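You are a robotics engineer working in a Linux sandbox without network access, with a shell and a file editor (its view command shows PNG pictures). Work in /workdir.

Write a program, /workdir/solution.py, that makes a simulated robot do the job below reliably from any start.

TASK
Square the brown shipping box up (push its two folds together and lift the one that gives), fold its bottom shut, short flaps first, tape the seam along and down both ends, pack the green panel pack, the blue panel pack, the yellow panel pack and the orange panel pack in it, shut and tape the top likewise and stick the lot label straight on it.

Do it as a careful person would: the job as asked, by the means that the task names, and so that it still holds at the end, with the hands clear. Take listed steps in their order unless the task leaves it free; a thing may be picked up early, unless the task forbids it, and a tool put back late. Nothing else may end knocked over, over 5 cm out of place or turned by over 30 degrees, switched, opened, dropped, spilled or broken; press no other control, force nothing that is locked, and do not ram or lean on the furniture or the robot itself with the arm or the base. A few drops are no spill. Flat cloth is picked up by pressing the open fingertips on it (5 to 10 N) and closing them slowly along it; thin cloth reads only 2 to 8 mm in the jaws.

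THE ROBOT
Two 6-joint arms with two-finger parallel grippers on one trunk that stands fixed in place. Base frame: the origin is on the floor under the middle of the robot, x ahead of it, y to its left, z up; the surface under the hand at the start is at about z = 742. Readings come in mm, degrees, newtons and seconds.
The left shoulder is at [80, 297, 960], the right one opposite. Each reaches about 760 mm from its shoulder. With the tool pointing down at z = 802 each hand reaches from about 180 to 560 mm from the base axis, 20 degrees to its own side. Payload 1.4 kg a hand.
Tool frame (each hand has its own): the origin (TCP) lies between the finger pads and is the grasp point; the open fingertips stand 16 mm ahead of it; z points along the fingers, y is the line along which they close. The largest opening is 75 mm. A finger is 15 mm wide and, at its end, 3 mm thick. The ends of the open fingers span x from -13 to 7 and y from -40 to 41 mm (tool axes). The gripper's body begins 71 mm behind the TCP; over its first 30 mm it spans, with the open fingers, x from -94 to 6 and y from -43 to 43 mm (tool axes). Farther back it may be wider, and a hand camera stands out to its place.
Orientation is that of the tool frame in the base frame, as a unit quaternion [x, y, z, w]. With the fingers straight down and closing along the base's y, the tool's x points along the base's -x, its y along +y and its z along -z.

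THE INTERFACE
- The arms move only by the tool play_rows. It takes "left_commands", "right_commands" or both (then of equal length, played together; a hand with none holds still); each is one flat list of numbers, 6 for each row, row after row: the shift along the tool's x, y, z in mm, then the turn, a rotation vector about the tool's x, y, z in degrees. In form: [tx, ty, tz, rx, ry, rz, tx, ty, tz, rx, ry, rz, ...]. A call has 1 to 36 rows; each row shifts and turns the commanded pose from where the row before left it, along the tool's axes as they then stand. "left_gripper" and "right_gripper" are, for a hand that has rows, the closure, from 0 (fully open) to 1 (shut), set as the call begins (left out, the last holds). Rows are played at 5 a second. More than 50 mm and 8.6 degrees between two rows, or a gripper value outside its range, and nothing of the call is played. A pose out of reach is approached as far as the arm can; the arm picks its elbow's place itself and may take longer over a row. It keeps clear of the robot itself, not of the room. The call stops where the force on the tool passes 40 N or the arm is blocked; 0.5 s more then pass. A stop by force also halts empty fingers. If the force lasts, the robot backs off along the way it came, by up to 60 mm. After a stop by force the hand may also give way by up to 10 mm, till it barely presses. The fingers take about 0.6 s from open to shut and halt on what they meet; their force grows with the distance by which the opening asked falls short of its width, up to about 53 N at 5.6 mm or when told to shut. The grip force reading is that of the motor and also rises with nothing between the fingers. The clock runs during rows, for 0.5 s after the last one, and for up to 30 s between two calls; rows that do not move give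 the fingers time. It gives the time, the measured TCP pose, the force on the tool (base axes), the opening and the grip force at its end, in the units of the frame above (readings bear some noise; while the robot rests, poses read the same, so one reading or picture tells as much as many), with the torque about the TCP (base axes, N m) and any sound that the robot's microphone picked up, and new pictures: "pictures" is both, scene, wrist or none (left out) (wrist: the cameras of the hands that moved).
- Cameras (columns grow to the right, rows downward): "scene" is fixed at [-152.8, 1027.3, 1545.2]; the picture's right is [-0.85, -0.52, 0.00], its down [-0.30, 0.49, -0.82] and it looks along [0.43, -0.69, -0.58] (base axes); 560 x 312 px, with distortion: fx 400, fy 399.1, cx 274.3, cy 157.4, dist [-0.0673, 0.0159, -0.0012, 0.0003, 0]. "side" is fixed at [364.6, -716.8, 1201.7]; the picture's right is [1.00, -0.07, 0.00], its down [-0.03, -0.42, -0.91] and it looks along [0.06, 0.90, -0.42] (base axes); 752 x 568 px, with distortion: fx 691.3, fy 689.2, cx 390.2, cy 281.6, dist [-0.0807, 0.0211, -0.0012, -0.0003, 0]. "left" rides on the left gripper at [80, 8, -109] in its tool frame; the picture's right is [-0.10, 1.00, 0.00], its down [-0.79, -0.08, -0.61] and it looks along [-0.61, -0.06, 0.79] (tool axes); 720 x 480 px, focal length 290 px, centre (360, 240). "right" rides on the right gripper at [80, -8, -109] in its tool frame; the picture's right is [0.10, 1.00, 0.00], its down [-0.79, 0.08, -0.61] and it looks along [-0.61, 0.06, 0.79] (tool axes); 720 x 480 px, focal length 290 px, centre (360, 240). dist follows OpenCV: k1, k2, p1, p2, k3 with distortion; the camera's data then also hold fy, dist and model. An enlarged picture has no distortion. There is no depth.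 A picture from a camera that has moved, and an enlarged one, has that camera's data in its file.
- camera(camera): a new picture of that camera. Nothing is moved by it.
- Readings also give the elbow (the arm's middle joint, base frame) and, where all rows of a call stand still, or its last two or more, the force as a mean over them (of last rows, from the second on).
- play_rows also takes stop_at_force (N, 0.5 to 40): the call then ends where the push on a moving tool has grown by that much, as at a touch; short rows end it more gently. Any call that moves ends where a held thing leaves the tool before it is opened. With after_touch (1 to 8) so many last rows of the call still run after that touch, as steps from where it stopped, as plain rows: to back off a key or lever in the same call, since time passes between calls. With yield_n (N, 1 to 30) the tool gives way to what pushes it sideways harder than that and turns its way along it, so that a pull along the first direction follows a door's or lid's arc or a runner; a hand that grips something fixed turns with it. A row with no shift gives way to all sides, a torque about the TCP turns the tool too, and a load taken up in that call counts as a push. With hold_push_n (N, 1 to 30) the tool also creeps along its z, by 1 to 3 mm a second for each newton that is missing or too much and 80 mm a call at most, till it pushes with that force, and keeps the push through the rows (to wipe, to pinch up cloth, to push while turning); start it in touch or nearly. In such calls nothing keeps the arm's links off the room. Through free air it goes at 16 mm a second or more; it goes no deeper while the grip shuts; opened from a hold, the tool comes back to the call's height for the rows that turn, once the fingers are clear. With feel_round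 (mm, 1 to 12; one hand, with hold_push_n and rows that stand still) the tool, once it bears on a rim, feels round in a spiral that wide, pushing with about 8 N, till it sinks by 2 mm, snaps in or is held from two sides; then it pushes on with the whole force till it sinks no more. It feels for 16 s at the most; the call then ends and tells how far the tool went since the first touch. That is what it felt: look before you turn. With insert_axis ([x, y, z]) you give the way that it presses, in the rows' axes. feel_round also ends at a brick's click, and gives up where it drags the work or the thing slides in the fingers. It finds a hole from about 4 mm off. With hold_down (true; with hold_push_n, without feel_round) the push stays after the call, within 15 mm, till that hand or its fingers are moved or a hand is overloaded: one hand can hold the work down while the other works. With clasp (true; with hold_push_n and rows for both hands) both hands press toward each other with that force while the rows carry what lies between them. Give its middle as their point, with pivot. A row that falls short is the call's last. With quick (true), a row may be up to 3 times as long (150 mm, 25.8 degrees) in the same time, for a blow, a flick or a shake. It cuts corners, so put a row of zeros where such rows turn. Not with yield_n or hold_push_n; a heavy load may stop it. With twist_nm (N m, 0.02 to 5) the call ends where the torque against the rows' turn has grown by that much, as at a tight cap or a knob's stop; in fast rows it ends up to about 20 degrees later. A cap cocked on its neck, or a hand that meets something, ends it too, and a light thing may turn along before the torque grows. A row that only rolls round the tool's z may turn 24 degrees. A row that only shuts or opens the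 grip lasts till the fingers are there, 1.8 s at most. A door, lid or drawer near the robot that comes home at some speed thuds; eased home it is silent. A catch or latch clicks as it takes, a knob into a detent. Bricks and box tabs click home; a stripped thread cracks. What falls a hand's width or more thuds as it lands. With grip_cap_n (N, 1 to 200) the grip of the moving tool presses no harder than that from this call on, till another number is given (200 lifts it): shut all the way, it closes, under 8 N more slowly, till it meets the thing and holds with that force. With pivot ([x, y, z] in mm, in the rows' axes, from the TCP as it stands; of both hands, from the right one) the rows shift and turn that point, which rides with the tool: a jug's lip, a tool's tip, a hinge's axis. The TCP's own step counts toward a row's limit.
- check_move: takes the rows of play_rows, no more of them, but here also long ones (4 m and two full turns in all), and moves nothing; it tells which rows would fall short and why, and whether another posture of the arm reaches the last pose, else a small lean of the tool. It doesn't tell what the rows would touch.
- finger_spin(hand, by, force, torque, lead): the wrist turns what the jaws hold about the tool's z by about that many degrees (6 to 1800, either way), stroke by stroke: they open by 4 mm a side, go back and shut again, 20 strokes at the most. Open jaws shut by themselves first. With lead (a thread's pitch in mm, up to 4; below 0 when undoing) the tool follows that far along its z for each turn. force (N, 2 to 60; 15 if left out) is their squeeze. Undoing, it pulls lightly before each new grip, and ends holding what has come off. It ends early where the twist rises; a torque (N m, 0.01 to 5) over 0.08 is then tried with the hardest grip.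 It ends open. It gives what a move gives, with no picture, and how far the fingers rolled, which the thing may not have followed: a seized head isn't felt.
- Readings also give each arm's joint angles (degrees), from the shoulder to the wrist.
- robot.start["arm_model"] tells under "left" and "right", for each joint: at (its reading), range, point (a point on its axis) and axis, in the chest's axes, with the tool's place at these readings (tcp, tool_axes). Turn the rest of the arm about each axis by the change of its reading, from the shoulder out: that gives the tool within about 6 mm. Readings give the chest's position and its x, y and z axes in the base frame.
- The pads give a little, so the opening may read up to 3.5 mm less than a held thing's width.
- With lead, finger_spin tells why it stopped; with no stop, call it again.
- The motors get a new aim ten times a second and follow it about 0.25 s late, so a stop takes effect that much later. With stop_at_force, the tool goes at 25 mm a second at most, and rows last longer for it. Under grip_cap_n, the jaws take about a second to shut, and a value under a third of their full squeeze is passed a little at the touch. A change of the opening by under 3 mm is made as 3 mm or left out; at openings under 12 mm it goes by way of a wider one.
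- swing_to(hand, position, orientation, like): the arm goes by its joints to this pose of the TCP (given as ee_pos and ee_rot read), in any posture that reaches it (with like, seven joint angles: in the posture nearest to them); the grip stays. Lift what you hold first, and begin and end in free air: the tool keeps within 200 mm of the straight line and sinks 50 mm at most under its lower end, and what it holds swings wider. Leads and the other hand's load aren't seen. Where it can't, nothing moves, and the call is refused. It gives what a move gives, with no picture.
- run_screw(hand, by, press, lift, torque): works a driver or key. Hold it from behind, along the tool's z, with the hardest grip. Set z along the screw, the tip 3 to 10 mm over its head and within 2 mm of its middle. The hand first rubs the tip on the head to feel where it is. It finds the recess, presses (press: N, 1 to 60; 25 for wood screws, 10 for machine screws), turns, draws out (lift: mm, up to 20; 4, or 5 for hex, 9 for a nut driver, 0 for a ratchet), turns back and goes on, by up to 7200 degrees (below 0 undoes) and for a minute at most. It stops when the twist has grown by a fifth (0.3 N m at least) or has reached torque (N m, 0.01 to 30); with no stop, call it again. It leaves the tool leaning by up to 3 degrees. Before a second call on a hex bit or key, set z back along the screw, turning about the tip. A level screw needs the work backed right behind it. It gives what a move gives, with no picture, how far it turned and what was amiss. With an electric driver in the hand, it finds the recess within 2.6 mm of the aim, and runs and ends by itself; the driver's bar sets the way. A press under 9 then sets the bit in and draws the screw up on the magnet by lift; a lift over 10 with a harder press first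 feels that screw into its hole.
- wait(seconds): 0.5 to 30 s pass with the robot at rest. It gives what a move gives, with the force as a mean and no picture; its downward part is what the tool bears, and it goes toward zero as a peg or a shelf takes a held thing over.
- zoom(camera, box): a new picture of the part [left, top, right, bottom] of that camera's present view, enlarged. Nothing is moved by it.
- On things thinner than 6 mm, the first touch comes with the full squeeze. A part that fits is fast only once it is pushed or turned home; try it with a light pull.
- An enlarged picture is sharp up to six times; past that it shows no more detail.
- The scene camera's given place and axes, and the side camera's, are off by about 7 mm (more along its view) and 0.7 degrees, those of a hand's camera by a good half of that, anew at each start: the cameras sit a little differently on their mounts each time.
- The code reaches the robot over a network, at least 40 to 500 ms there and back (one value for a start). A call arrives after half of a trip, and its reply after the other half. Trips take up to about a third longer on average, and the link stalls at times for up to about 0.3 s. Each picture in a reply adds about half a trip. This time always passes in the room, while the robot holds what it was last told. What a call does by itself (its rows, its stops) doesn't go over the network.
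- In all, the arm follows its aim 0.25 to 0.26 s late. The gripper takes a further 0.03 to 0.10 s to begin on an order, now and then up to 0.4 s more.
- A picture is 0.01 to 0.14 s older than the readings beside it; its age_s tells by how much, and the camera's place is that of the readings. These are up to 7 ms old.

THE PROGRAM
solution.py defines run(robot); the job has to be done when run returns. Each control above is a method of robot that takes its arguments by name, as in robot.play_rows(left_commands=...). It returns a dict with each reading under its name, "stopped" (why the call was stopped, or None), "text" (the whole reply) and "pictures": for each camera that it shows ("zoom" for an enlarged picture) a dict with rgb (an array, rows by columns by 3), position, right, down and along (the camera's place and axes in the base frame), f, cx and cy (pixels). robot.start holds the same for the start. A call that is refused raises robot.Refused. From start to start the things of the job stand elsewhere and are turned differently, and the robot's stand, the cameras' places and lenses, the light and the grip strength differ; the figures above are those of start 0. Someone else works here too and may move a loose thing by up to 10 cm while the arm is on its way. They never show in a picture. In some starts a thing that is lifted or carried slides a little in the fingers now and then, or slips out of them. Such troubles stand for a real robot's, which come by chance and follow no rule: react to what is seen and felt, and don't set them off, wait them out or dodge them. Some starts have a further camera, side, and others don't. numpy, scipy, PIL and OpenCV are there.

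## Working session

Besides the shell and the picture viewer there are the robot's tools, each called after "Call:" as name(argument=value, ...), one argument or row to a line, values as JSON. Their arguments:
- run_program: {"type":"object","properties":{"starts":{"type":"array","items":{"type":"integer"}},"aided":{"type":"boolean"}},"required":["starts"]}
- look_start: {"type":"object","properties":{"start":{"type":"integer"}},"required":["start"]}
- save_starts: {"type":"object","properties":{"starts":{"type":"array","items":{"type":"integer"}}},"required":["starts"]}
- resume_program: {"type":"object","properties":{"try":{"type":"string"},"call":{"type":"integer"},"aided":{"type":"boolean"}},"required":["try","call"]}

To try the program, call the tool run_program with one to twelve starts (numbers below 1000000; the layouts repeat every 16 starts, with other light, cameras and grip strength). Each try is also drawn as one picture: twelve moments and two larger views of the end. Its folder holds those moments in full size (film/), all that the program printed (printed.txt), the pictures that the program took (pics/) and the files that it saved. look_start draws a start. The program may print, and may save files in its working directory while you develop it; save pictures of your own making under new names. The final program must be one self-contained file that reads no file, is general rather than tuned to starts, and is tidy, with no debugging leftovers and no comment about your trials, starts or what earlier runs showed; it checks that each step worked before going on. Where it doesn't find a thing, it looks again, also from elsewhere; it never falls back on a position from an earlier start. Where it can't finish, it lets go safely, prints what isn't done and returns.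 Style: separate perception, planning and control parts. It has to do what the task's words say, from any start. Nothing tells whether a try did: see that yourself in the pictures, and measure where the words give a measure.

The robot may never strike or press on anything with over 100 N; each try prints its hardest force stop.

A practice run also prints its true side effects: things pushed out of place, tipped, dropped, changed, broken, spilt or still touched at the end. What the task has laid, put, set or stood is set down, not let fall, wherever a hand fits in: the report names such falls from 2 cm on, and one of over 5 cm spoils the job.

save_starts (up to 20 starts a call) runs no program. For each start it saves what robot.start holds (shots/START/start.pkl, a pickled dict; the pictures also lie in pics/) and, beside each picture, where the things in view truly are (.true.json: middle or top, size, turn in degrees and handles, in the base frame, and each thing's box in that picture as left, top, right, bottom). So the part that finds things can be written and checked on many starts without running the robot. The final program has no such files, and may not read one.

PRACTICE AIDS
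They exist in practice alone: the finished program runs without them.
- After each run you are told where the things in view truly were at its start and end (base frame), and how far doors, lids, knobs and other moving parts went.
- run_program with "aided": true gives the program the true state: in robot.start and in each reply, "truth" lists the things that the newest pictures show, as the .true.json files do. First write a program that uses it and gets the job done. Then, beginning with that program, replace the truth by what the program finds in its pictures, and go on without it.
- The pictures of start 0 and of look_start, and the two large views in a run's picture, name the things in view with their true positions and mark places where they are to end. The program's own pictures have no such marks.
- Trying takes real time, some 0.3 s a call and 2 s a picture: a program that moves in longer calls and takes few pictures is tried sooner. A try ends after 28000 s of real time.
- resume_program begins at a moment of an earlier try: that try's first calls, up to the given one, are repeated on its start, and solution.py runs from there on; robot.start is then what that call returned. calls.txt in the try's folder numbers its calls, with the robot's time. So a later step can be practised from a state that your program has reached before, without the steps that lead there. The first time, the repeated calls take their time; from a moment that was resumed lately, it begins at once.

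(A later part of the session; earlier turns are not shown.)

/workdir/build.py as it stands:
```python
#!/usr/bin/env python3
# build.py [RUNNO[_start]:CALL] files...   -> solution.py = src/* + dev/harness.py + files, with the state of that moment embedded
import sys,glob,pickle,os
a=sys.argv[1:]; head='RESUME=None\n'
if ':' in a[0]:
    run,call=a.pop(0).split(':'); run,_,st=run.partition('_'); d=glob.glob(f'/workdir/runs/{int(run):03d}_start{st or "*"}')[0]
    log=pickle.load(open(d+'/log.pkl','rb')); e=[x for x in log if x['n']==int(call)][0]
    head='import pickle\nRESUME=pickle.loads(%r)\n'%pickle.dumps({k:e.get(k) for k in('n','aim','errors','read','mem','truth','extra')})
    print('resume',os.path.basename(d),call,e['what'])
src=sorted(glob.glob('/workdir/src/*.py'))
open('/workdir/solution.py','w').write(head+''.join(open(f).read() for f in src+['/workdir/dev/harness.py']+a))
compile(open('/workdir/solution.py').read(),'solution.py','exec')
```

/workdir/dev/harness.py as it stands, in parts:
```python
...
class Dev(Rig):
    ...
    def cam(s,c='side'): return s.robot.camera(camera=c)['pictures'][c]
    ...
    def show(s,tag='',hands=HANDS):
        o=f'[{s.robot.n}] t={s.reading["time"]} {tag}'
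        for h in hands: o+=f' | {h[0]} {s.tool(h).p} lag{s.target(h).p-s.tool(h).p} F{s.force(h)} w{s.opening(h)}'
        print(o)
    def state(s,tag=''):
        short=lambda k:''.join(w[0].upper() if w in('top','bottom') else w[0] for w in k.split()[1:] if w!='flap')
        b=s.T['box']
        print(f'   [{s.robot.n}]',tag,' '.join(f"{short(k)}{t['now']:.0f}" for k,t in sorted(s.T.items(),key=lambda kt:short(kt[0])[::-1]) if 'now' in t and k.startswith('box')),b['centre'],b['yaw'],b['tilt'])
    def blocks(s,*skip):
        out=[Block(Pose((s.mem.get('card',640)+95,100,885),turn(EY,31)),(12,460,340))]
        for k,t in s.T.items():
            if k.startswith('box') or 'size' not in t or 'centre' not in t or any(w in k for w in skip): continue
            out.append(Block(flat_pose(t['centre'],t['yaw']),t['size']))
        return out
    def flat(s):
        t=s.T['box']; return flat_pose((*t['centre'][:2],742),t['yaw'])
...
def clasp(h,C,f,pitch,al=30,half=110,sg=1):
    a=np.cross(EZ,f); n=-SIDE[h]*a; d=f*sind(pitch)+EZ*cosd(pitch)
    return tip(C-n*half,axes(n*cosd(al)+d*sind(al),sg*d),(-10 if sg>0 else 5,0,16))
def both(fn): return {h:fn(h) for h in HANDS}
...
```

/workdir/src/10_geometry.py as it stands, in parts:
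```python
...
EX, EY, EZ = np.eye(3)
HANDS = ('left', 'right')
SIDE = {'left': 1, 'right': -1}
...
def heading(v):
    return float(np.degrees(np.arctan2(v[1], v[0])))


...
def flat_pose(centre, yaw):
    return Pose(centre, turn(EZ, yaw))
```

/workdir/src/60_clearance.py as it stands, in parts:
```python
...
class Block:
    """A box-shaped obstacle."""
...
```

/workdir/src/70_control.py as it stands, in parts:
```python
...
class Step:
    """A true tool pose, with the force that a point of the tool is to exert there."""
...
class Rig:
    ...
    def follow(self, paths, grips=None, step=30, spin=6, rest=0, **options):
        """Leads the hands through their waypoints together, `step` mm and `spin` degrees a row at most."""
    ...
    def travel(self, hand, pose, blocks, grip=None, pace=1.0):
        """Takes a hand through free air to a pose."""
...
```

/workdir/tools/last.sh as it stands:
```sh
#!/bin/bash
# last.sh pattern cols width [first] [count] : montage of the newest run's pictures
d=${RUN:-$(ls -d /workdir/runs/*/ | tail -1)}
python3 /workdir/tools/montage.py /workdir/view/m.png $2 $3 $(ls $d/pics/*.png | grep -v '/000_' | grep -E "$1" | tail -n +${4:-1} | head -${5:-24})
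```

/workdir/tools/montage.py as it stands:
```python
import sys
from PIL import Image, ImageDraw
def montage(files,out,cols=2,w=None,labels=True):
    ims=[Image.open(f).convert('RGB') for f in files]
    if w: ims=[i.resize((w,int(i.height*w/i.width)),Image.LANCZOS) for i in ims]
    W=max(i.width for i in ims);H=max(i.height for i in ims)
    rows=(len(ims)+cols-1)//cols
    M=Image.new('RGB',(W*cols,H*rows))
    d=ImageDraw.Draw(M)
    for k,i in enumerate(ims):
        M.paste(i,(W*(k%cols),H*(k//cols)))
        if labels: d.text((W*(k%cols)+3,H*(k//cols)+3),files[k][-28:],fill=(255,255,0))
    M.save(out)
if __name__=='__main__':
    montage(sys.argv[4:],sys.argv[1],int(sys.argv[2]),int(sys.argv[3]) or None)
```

Call:
resume_program(
  try="026_start0",
  call=40,
  aided=true,
)

```text
start 0: the program ran to its end; ended at 116 s after 27 calls; force stops 0; side effects: lot gun is still touched; picture: runs/028_start0/film.png
truly, at the start (base frame, mm): brown shipping box middle [430.0, 105.0, 744.0], turned -94.0 degrees; green panel pack middle [298.0, 418.0, 760.0], turned -43.0 degrees; brown shipping box inside top [385.0, 108.0, 820.0], turned -94.0 degrees; blue panel pack middle [335.0, 299.0, 760.0], turned 27.0 degrees; yellow panel pack middle [322.0, -218.0, 761.0], turned -16.0 degrees; orange panel pack middle [494.0, -202.0, 760.0], turned 10.0 degrees; lot label middle [397.0, 425.0, 815.0], turned -84.0 degrees; brown shipping box back bottom flap middle [330.0, -38.0, 753.0], turned to 0.0 degrees (shut 90.0, open 0.0); brown shipping box right bottom flap middle [331.0, -73.0, 746.0], turned to -0.0 degrees (shut 90.0, open 0.0); brown shipping box back wall middle [418.0, -45.0, 753.0], turned to 178.0 degrees (shut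 90.0, open 0.0); brown shipping box right wall middle [415.0, -80.0, 746.0], turned to 2.0 degrees (shut 90.0, open 0.0); brown shipping box front bottom flap middle [341.0, 112.0, 744.0], turned to 0.0 degrees (shut 90.0, open 0.0); brown shipping box left bottom flap middle [348.0, 147.0, 750.0], turned to 0.0 degrees (shut 90.0, open 0.0); brown shipping box left wall middle [433.0, 140.0, 750.0], turned to 2.0 degrees (shut 90.0, open 0.0); brown shipping box back top flap middle [507.0, -52.0, 753.0], turned to 0.0 degrees (shut 90.0, open 0.0); label feeder middle [434.0, 429.0, 777.0], turned -84.0 degrees
truly, at the end (base frame, mm): brown shipping box middle [430.0, 105.0, 744.0], turned -94.0 degrees; green panel pack middle [298.0, 418.0, 760.0], turned -43.0 degrees; brown shipping box inside top [385.0, 108.0, 820.0], turned -94.0 degrees; blue panel pack middle [335.0, 299.0, 760.0], turned 27.0 degrees; yellow panel pack middle [322.0, -218.0, 761.0], turned -16.0 degrees; orange panel pack middle [494.0, -202.0, 760.0], turned 10.0 degrees; lot label middle [397.0, 425.0, 815.0], turned -84.0 degrees; red tape gun middle [532.0, -5.0, 936.0], turned 63.0 degrees; label feeder middle [434.0, 429.0, 777.0], turned -84.0 degrees; brown shipping box back top flap middle [507.0, -51.0, 753.0], turned to 0.5 degrees (shut 90.0, open 0.0); brown shipping box back wall middle [418.0, -45.0, 753.0], turned to 178.0 degrees (shut 90.0, open 0.0); brown shipping box front top flap middle [518.0, 98.0, 744.0], turned to 0.0 degrees (shut 90.0, open 0.0); brown shipping box left top flap middle [517.0, 133.0, 750.0], turned to -0.0 degrees (shut 90.0, open 0.0); brown shipping box right wall middle [415.0, -80.0, 746.0], turned to 2.0 degrees (shut 90.0, open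 0.0); boxing leaflet middle [743.0, 81.0, 873.0], turned -84.0 degrees; brown shipping box left wall middle [433.0, 140.0, 750.0], turned to 2.0 degrees (shut 90.0, open 0.0)
truly, parts that move: brown shipping box back bottom flap turns from 90 (shut) to 0 (open) degrees: 0 at the start, 0 to 0 on the way, 0 at the end; brown shipping box right bottom flap turns from 90 (shut) to 0 (open) degrees: -0 at the start, -0 to -0 on the way, -0 at the end; brown shipping box back wall turns from 90 (shut) to 0 (open) degrees: 178 at the start, 178 to 178 on the way, 178 at the end; brown shipping box right wall turns from 90 (shut) to 0 (open) degrees: 2 at the start, 2 to 2 on the way, 2 at the end; brown shipping box front bottom flap turns from 90 (shut) to 0 (open) degrees: 0 at the start, 0 to 0 on the way, 0 at the end; brown shipping box left bottom flap turns from 90 (shut) to 0 (open) degrees: 0 at the start, 0 to 0 on the way, -0 at the end; brown shipping box left wall turns from 90 (shut) to 0 (open) degrees: 2 at the start, 2 to 2 on the way, 2 at the end; brown shipping box back top flap turns from 90 (shut) to 0 (open) degrees: 0 at the start, 0 to 0.5 on the way, 0.5 at the end
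[44] press 7 40 roller s,lat,z [ -4.    0.2 759.1] phi 39.1 F [0.  0.2 1.8]
[45] 60 roller s,lat,z [ 36.2  -2.  759. ] phi 39.1 F [2.5 0.1 1.9]
[48] air roller s,lat,z [ 51.3  -0.1 786.8] phi 39.5 F [ 1.5  0.2 -5.5]
[51] press 7 50 roller s,lat,z [-23.3  -8.3 759.4] phi 41.5 F [-0.1 -0.1  3.1]
[52] 60 roller s,lat,z [ 10.6 -16.2 760.7] phi 40.5 F [ 2.5 -0.8  3.4]
[54] air roller s,lat,z [ 52.9   0.9 787.4] phi 50.0 F [ 1.3  0.3 -5.4]
[57] press 7 0 roller s,lat,z [  0.8   3.3 759.2] phi 0.4 F [-0.1 -0.1  2. ]
[58] 60 roller s,lat,z [ 39.    0.8 759.1] phi -0.2 F [1.8 1.6 2.5]
[60] air roller s,lat,z [ 54.3  -0.2 784.3] phi 0.0 F [-0.1 -0.2 -5.3]
[63] press 7 0 roller s,lat,z [  0.4   0.8 760.1] phi 0.3 F [-0.7 -0.1  3.1]
[64] 60 roller s,lat,z [ 37.7  -0.3 761.1] phi -0.3 F [1.9 0.1 2.6]
[66] air roller s,lat,z [ 52.   -1.7 788.6] phi -0.3 F [ 2.1  0.8 -5.3]
```

```bash
cd /workdir && tools/last.sh zoom 4 450 2 8
```

```text
(no output)
```

View /workdir/view/m.png

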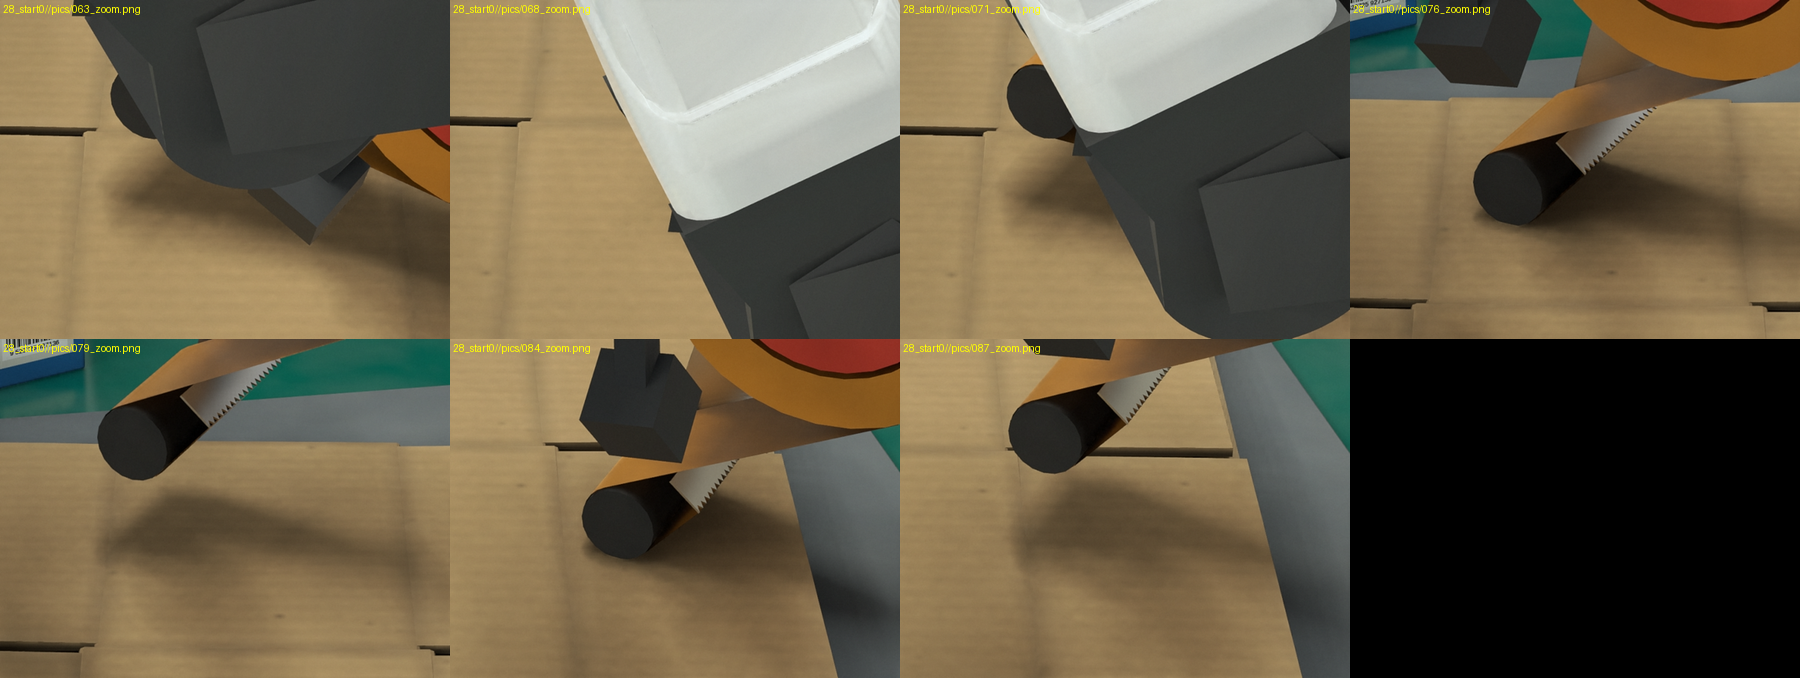

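```bash
cd /workdir
cat > dev/e9.py <<'E'
def main(g):
    def cl(h,C,f,p,half,F=0,al=38):
        n=-SIDE[h]*np.cross(EZ,f); return Step(clasp(h,C,f,p,al,half,-1),n*F,(5,0,16))
    B=g.flat(); u,v=B.R[:,0],B.R[:,1]; C=B.p+EZ*77
    tube=Block(flat_pose(C,heading(u)),(245,255,158))
    for h in HANDS: g.travel(h,cl(h,C+EZ*10,v,130,150).pose,g.blocks()+[tube],grip=0)
    for k,(F,al) in enumerate(((3,38),(12,38),(6,20))):
        B=g.flat(); u,v=B.R[:,0],B.R[:,1]; C=B.p+EZ*80
        go=lambda d,half,F=0,**k: g.follow(both(lambda h:[cl(h,C+d,v,135,half,F,al)]),**k)
        go(0*v,125,step=8); go(0*v,113,step=4); go(0*v,113,F,step=4,rest=3); g.show(f'try {F}')
        for z in (3,8,25):
            go(EZ*z,113,F,step=4 if k else 20); g.cam(); g.state(f'try z{z}')
        g.show(); go(0*v,113,F,step=6); go(0*v,125,step=6); g.cam(); g.state()
E
./build.py 11:23 dev/e9.py; tools/dry.py 128 | grep -E 'UNR|EXC|dry'
```

```text
resume 011_start0 23 camera
dry time 88
```

Call:
resume_program(
  try="011_start0",
  call=23,
  aided=true,
)

```text
start 0: the program ran to its end; ended at 91 s after 38 calls; force stops 0; side effects: none; picture: runs/029_start0/film.png
truly, at the start (base frame, mm): brown shipping box middle [430.0, 105.0, 744.0], turned -94.0 degrees; green panel pack middle [298.0, 418.0, 760.0], turned -43.0 degrees; brown shipping box inside top [385.0, 108.0, 820.0], turned -94.0 degrees; blue panel pack middle [335.0, 299.0, 760.0], turned 27.0 degrees; yellow panel pack middle [322.0, -218.0, 761.0], turned -16.0 degrees; orange panel pack middle [494.0, -202.0, 760.0], turned 10.0 degrees; lot label middle [397.0, 425.0, 815.0], turned -84.0 degrees; brown shipping box back bottom flap middle [330.0, -38.0, 753.0], turned to 0.0 degrees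 (shut 90.0, open 0.0); brown shipping box right bottom flap middle [331.0, -73.0, 746.0], turned to -0.0 degrees (shut 90.0, open 0.0); brown shipping box back wall middle [418.0, -45.0, 753.0], turned to 178.0 degrees (shut 90.0, open 0.0); brown shipping box right wall middle [415.0, -80.0, 746.0], turned to 2.0 degrees (shut 90.0, open 0.0); brown shipping box front bottom flap middle [341.0, 112.0, 744.0], turned to 0.0 degrees (shut 90.0, open 0.0); brown shipping box left bottom flap middle [348.0, 147.0, 750.0], turned to 0.0 degrees (shut 90.0, open 0.0); brown shipping box left wall middle [433.0, 140.0, 750.0], turned to 2.0 degrees (shut 90.0, open 0.0); brown shipping box back top flap middle [507.0, -52.0, 753.0], turned to 0.0 degrees (shut 90.0, open 0.0); label feeder middle [434.0, 429.0, 777.0], turned -84.0 degrees
truly, at the end (base frame, mm): brown shipping box middle [426.0, 38.0, 744.0], turned -95.0 degrees; green panel pack middle [298.0, 418.0, 760.0], turned -43.0 degrees; blue panel pack middle [335.0, 299.0, 760.0], turned 27.0 degrees; yellow panel pack middle [321.0, -218.0, 761.0], turned -15.0 degrees; orange panel pack middle [494.0, -202.0, 760.0], turned 10.0 degrees; lot label middle [397.0, 425.0, 815.0], turned -84.0 degrees; brown shipping box right wall middle [417.0, -74.0, 821.0], turned to 89.0 degrees (shut 90.0, open 0.0); brown shipping box left wall middle [434.0, 149.0, 821.0], turned to 89.0 degrees (shut 90.0, open 0.0); brown shipping box right bottom flap middle [332.0, -67.0, 820.0], turned to 0.0 degrees (shut 90.0, open 0.0); brown shipping box left top flap middle [519.0, 142.0, 821.0], turned to -0.0 degrees (shut 90.0, open 0.0); brown shipping box right top flap middle [501.0, -81.0, 820.0], turned to 0.0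 degrees (shut 90.0, open 0.0); brown shipping box left bottom flap middle [350.0, 155.0, 821.0], turned to -0.0 degrees (shut 90.0, open 0.0); brown shipping box back wall middle [425.0, 36.0, 897.0], turned to 91.0 degrees (shut 90.0, open 0.0); brown shipping box back bottom flap middle [337.0, 43.0, 897.0], turned to 0.0 degrees (shut 90.0, open 0.0); brown shipping box back top flap middle [514.0, 29.0, 897.0], turned to 0.0 degrees (shut 90.0, open 0.0); brown shipping box front bottom flap middle [337.0, 45.0, 744.0], turned to 0.0 degrees (shut 90.0, open 0.0)
truly, parts that move: brown shipping box back bottom flap turns from 90 (shut) to 0 (open) degrees: 0 at the start, 0 to 0 on the way, 0 at the end; brown shipping box right bottom flap turns from 90 (shut) to 0 (open) degrees: -0 at the start, -0 to -0 on the way, 0 at the end; brown shipping box back wall turns from 90 (shut) to 0 (open) degrees: 178 at the start, 88.2 to 178 on the way, 91 at the end; brown shipping box right wall turns from 90 (shut) to 0 (open) degrees: 2 at the start, 2 to 91.8 on the way, 89 at the end; brown shipping box front bottom flap turns from 90 (shut) to 0 (open) degrees: 0 at the start, 0 to 0 on the way, 0 at the end; brown shipping box left bottom flap turns from 90 (shut) to 0 (open) degrees: 0 at the start, 0 to 0 on the way, -0 at the end; brown shipping box left wall turns from 90 (shut) to 0 (open) degrees: 2 at the start, 2 to 91.8 on the way, 89 at the end; brown shipping box back top flap turns from 90 (shut) to 0 (open) degrees: 0 at the start, 0 to 0 on the way, 0 at the end
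[28] t=57.4 try 3 | l [433.  166.7 825.7] lag[ 0.  -1.1  0.4] F[ 0.7  3.8 -0.2] w75.0 | r [409.  -90.7 822.9] lag[ 1.6 -0.1  3.3] F[-0.1 -3.5 -0.5] w74.8
   [30] try z3 bB0 fB0 lB-0 rB0 bT0 fT0 lT-0 rT0 bw89 lw91 rw91 [426.0, 38.0, 744.0] -96.0 0
   [32] try z8 bB0 fB0 lB-0 rB0 bT0 fT0 lT-0 rT0 bw90 lw91 rw90 [426.0, 38.0, 744.0] -96.0 0
   [34] try z25 bB0 fB0 lB-0 rB0 bT0 fT0 lT-0 rT0 bw90 lw90 rw90 [426.0, 38.0, 744.0] -95.0 0
[34] t=60.4  | l [433.6 166.5 849.9] lag[-0.5 -1.   1.3] F[ 2.   3.7 -0.7] w75.0 | r [409.3 -90.9 846.6] lag[1.4 0.  4.6] F[ 0.8 -2.  -1.7] w74.8
   [37]  bB0 fB0 lB-0 rB0 bT0 fT0 lT-0 rT0 bw90 lw90 rw90 [426.0, 37.0, 744.0] -95.0 0
[40] t=69.8 try 12 | l [433.1 164.9 825.5] lag[-0.1  0.7  0.7] F[ 1.7 12.5 -0.6] w75.0 | r [407.5 -90.3 822.3] lag[ 3.1 -0.5  3.9] F[ -1.4 -11.7  -0.4] w74.8
   [42] try z3 bB0 fB0 lB-0 rB0 bT0 fT0 lT-0 rT0 bw90 lw90 rw90 [427.0, 38.0, 744.0] -95.0 0
   [44] try z8 bB0 fB0 lB-0 rB0 bT0 fT0 lT-0 rT0 bw90 lw90 rw90 [427.0, 38.0, 744.0] -95.0 0
   [46] try z25 bB0 fB0 lB-0 rB0 bT0 fT0 lT-0 rT0 bw90 lw90 rw90 [427.0, 38.0, 744.0] -95.0 0
[46] t=73.7  | l [433.4 164.6 847.5] lag[-0.4  1.   3.7] F[ 1.5 12.1 -0.9] w75.0 | r [409.3 -90.  848.1] lag[ 1.4 -0.8  3.1] F[ -0.1 -12.2  -1.6] w74.8
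   [49]  bB0 fB0 lB-0 rB0 bT0 fT0 lT-0 rT0 bw90 lw90 rw90 [427.0, 38.0, 744.0] -95.0 0
[52] t=83.0 try 6 | l [439.  164.4 830.2] lag[-1.2  2.9 -7.6] F[-0.9  6.4  4.7] w74.7 | r [414.8 -93.9 829.8] lag[ 0.3  2.7 -7.2] F[-2.5 -8.9  5.8] w74.4
   [54] try z3 bB0 fB0 lB-0 rB0 bT0 fT0 lT-0 rT0 bw91 lw89 rw89 [427.0, 37.0, 744.0] -95.0 0
   [56] try z8 bB0 fB0 lB-0 rB0 bT0 fT0 lT-0 rT0 bw91 lw89 rw89 [426.0, 38.0, 744.0] -94.0 0
   [58] try z25 bB0 fB0 lB-0 rB0 bT0 fT0 lT-0 rT0 bw91 lw89 rw89 [423.0, 38.0, 757.0] -94.0 1
[58] t=86.9  | l [435.5 164.8 842.4] lag[2.2 2.5 5.2] F[ 0.8  5.1 -1.8] w75.0 | r [413.2 -92.9 844.1] lag[1.9 1.7 3.5] F[-0.7 -5.1 -1.2] w74.8
   [61]  bB0 fB0 lB-0 rB0 bT0 fT1 lT-0 rT0 bw91 lw89 rw89 [426.0, 38.0, 744.0] -95.0 0
```

```bash
cd /workdir && ls && wc -l src/* dev/* tools/*
```

```text
build.py
dev
pics
runs
shots
solution.py
src
start0
tools
view
  117 src/10_geometry.py
   98 src/20_arm.py
   51 src/30_view.py
  189 src/40_calibration.py
  113 src/60_clearance.py
  177 src/70_control.py
   23 dev/cal1.py
   15 dev/e1.py
   30 dev/e10.py
   19 dev/e11.py
   20 dev/e12.py
   16 dev/e13.py
   33 dev/e2.py
   15 dev/e3.py
   21 dev/e4.py
   29 dev/e5.py
   18 dev/e6.py
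   13 dev/e7.py
    8 dev/e8.py
   13 dev/e9.py
  110 dev/harness.py
  142 dev/lib0.py
   54 tools/anchor.py
   33 tools/dry.py
   37 tools/fitkin.py
   39 tools/fitkin2.py
   20 tools/kin.py
    4 tools/last.sh
   11 tools/layouts.py
   47 tools/lib.py
   15 tools/montage.py
   25 tools/ortho.py
   76 tools/sfm.py
 1631 total
```

```bash
cd /workdir && cat src/10_geometry.py src/20_arm.py src/30_view.py
```

```text
import itertools
import re

import cv2
import numpy as np
from scipy.spatial.distance import cdist
from scipy.spatial.transform import Rotation

# ======================================================================================
# Geometry (mm and degrees, base frame)
# ======================================================================================

EX, EY, EZ = np.eye(3)
HANDS = ('left', 'right')
SIDE = {'left': 1, 'right': -1}
OTHER = {'left': 'right', 'right': 'left'}
TABLE_Z = 740.0
MAT_Z = 742.0


class Failure(Exception):
    """A step cannot be completed."""


def vec(*values):
    return np.array(values, float)


def unit(v):
    v = np.asarray(v, float)
    return v / np.linalg.norm(v)


def cosd(a):
    return np.cos(np.radians(a))


def sind(a):
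    return np.sin(np.radians(a))


def wrap(angle, period=360.0):
    return (angle + period / 2) % period - period / 2


def heading(v):
    return float(np.degrees(np.arctan2(v[1], v[0])))


def level(angle):
    """Horizontal unit vector with this heading."""
    return vec(cosd(angle), sind(angle), 0)


def skew(v):
    """Cross-product matrix of one vector or of many."""
    v = np.asarray(v, float)
    m = np.zeros(v.shape + (3,))
    m[..., 0, 1], m[..., 0, 2], m[..., 1, 2] = -v[..., 2], v[..., 1], -v[..., 0]
    return m - np.swapaxes(m, -1, -2)


def from_rotvec(v):
    return cv2.Rodrigues(np.radians(np.asarray(v, float)))[0]


def to_rotvec(R):
    return np.degrees(cv2.Rodrigues(np.ascontiguousarray(R))[0].ravel())


def turn(axis, angle):
    return from_rotvec(unit(axis) * angle)


def axes(z, x):
    """Rotation with this z axis and an x axis as near to x as can be."""
    z = unit(z)
    x = unit(np.asarray(x, float) - z * (z @ x))
    return np.column_stack([x, np.cross(z, x), z])


DOWN = axes(-EZ, -EX)


class Pose:
    """A rigid frame; `a @ b` composes frames or maps points."""

    def __init__(self, p=(0, 0, 0), R=np.eye(3)):
        self.p, self.R = np.array(p, float), np.array(R, float)

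    def __matmul__(self, other):
        if isinstance(other, Pose):
            return Pose(self.p + self.R @ other.p, self.R @ other.R)
        return np.asarray(other, float) @ self.R.T + self.p

    def inv(self):
        return Pose(-self.R.T @ self.p, self.R.T)

    def moved(self, shift):
        return Pose(self.p + shift, self.R)

    def turned(self, axis, angle, about):
        R = turn(axis, angle)
        return Pose(about + R @ (self.p - about), R @ self.R)

    def blend(self, other, part):
        return Pose(self.p + (other.p - self.p) * part, self.R @ from_rotvec(to_rotvec(self.R.T @ other.R) * part))

    def gap(self, other):
        """Distance and angle to another frame."""
        return np.linalg.norm(other.p - self.p), np.linalg.norm(to_rotvec(self.R.T @ other.R))


def flat_pose(centre, yaw):
    return Pose(centre, turn(EZ, yaw))


# ======================================================================================
# Arm kinematics
# ======================================================================================

JOINT_RANGE = np.array([[-148, 173], [-88, 118], [2, 175], [-88, 88], [2, 178], [-118, 118]], float)
JOINT_FLEX = vec(0, .05, .03, .4, .6, .2)       # degrees per N m
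JOINT_GIVE = vec(.716, .716, .716, 5.73, 5.73, 5.73)       # degrees per N m by which a motor trails its command
JOINT_PLAY = vec(0, 0, 0, .1, .1, .06)          # degrees, taken up by gravity
UPPER_ARM, FOREARM, WRIST_LINK, HAND_LENGTH, HAND_OFFSET = 264.0, np.hypot(60, 245), 74.1, 166.25, 44.0
CAMERA_MOUNT = {
    'left': Pose((81.2, 9.15, -110.05), axes((-.6092, -.059, .7908), (-.0967, .9953, 0))),
    'right': Pose((80.1, -7.85, -109.2), axes((-.6091, .0602, .7908), (.098, .9952, 0)))}


class Arm:
    """One arm: its nominal kinematics, and how far the real one departs from its readings."""

    def __init__(self, hand):
        self.hand, s = hand, SIDE[hand]
        self.side = s
        self.points = np.array([[60, 300 * s, 919.1], [80, 300 * s, 960], [80, 300 * s, 1224], [20, 300 * s, 1469],
                                [-19.5, 300 * s, 1543.1], [20, 264.8 * s, 1543.1]])
        self.axes = np.array([[0, 0, -s], [0, 1, 0], [0, 1, 0], [0, 1, 0], [-s, 0, 0], [0, 1, 0]], float)
        self.zero_tool = Pose((64, 133.8 * s, 1543.1), axes((0, -s, 0), EX))
        self.errors = np.zeros(15)      # joint offsets (6), base shift (3), camera shift (3), camera turn (3)

    def chain(self, q):
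        """Nominal tool pose, and a point on and the direction of each joint's axis."""
        R, t, points, directions = np.eye(3), np.zeros(3), [], []
        for point, axis, angle in zip(self.points, self.axes, q):
            points.append(R @ point + t)
            directions.append(R @ axis)
            R = R @ from_rotvec(axis * angle)
            t = points[-1] - R @ point
        return Pose(t, R) @ self.zero_tool, np.array(points), np.array(directions)

    def forward(self, q):
        return self.chain(q)[0]

    def inverse(self, pose):
        """Nominal joint angles (elbow up) and the arm's spare length; below 0 is out of reach."""
        s = self.side
        wrist = pose.p - HAND_OFFSET * pose.R[:, 0] - HAND_LENGTH * pose.R[:, 2] - vec(60, 300 * s, 960)
        azimuth = heading(wrist)
        x, _, z = (turn(EZ, -azimuth) @ pose.R).T
        pitch = np.degrees(np.arctan2(z[0], z[2]))
        pitch += 360 * (pitch < -70)
        out = np.hypot(wrist[0], wrist[1]) - 20 - WRIST_LINK * sind(pitch)
        up = wrist[2] - WRIST_LINK * cosd(pitch)
        span = np.hypot(out, up)
        bend = np.arccos(np.clip((span ** 2 - UPPER_ARM ** 2 - FOREARM ** 2) / (2 * UPPER_ARM * FOREARM), -1, 1))
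        shoulder = np.degrees(np.arctan2(out, up) - np.arctan2(FOREARM * np.sin(bend), UPPER_ARM + FOREARM * np.cos(bend)))
        elbow = np.degrees(bend + np.arctan2(60, 245))
        x0 = vec(cosd(pitch), 0, -sind(pitch))
        q = vec(-s * azimuth, shoulder, elbow, pitch - shoulder - elbow, np.degrees(np.arccos(np.clip(-s * z[1], -1, 1))),
                -s * np.degrees(np.arctan2(np.cross(x0, x) @ z, x0 @ x)))
        return q, UPPER_ARM + FOREARM - span

    def bend(self, q):
        """True minus read joint angles: offsets, and flex and play under the arm's own weight."""
        tool, points, directions = self.chain(q)
        wrist = tool @ (-HAND_OFFSET, 0, -HAND_LENGTH)
        centres = np.array([points[0], (points[1] + points[2]) / 2, (points[2] + points[3]) / 2, (points[3] + wrist) / 2,
                            wrist, tool @ (-36, 0, -91)])
        weights = vec(0, 12.2, 8.3, 4.5, 3.4, 4.9)
        lever = np.cumsum((weights[:, None] * centres)[::-1], 0)[::-1] - np.cumsum(weights[::-1])[::-1, None] * points
        torque = (lever[:, 0] * directions[:, 1] - lever[:, 1] * directions[:, 0]) / 1000
        return self.errors[:6] + JOINT_FLEX * torque + JOINT_PLAY * np.tanh(torque / .03)

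    def torques(self, q, forces):
        """Joint torques from outside forces, each given as (point in the tool frame, force)."""
        tool, points, directions = self.chain(q)
        return sum(((np.cross(tool @ at - points, force) * directions).sum(1) / 1000 for at, force in forces), np.zeros(6))

    def correction(self, q, torques=0):
        """The motion that takes anything read on the hand at these angles to its true place."""
        return self.forward(q + self.bend(q) + JOINT_FLEX * torques).moved(self.errors[6:9]) @ self.forward(q).inv()

    def mount(self):
        nominal = CAMERA_MOUNT[self.hand]
        return Pose(nominal.p + self.errors[9:12], from_rotvec(self.errors[12:15]) @ nominal.R)

    def angles_for(self, pose, forces=()):
        """The angles to ask for so that the tool truly has this pose under these forces, and their margin to the limits."""
        true, spare = self.inverse(pose.moved(-self.errors[6:9]))
        q = true - self.bend(true)
        if forces:
            q = q - (JOINT_FLEX + JOINT_GIVE) * self.torques(true, forces)
        return q, min((q - JOINT_RANGE[:, 0]).min(), (JOINT_RANGE[:, 1] - q).min(), spare / 2)

    def pose_at(self, q, forces=()):
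        """Where the tool truly comes to rest when these angles are asked for."""
        true = q
        for _ in range(3):
            true = q + self.bend(true) + (JOINT_FLEX + JOINT_GIVE) * self.torques(true, forces)
        return self.forward(true).moved(self.errors[6:9])


# ======================================================================================
# Perception: pictures
# ======================================================================================


class View:
    """A hand camera's picture, placed where that camera truly was."""

    def __init__(self, picture, arm, q, opening, torques=0):
        self.rgb, self.arm, self.q, self.opening, self.torques = picture['rgb'], arm, q, opening, torques
        self.f, self.centre = picture['f'], vec(picture['cx'], picture['cy']) - .5
        self.read = Pose(picture['position'], axes(picture['along'], picture['right']))
        self.place()

    def place(self):
        """Applies the arm's present calibration."""
        self.tool = self.arm.correction(self.q, self.torques) @ self.read @ CAMERA_MOUNT[self.arm.hand].inv()
        self.pose = self.tool @ self.arm.mount()

    def project(self, points):
        """Pixels and depths of points."""
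        d = (np.asarray(points, float) - self.pose.p) @ self.pose.R
        return self.centre + self.f * d[..., :2] / np.maximum(d[..., 2:], 1), d[..., 2]

    def rays(self, pixels):
        xy = (np.asarray(pixels, float) - self.centre) / self.f
        d = np.concatenate([xy, np.ones_like(xy[..., :1])], -1) @ self.pose.R.T
        return d / np.linalg.norm(d, axis=-1, keepdims=True)

    def on_level(self, pixels, z):
        """Where the pixels' rays meet the level z."""
        d = self.rays(pixels)
        return self.pose.p + d * (z - self.pose.p[2]) / np.minimum(d[..., 2:], -1e-3)

    def clear(self):
        """Mask of the pixels that the hand's own gripper does not cover."""
        mask = np.ones(self.rgb.shape[:2], np.uint8)
        half = self.opening / 2
        parts = [[(x, s * (half + y), z) for x, y, z in
                  ((11, -2, 19), (11, 7, 19), (-14, -2, 19), (-14, 7, 19), (-94, -2, -66), (9, -2, -66), (9, 26, -66), (-94, 26, -66))]
                 for s in (-1, 1)]
        parts.append([(x, y, z) for x in (-96, 10) for y in (-52, 52) for z in (-60, -125)])
        for part in parts:
            pixels = self.project(self.tool @ np.array(part))[0]
            cv2.fillConvexPoly(mask, cv2.convexHull(np.clip(pixels, -9000, 9000).astype(np.int32)), 0)
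        return mask

    def sample(self, image, pixels, interpolation=cv2.INTER_LINEAR):
        return cv2.remap(image, pixels.astype(np.float32), None, interpolation)
```

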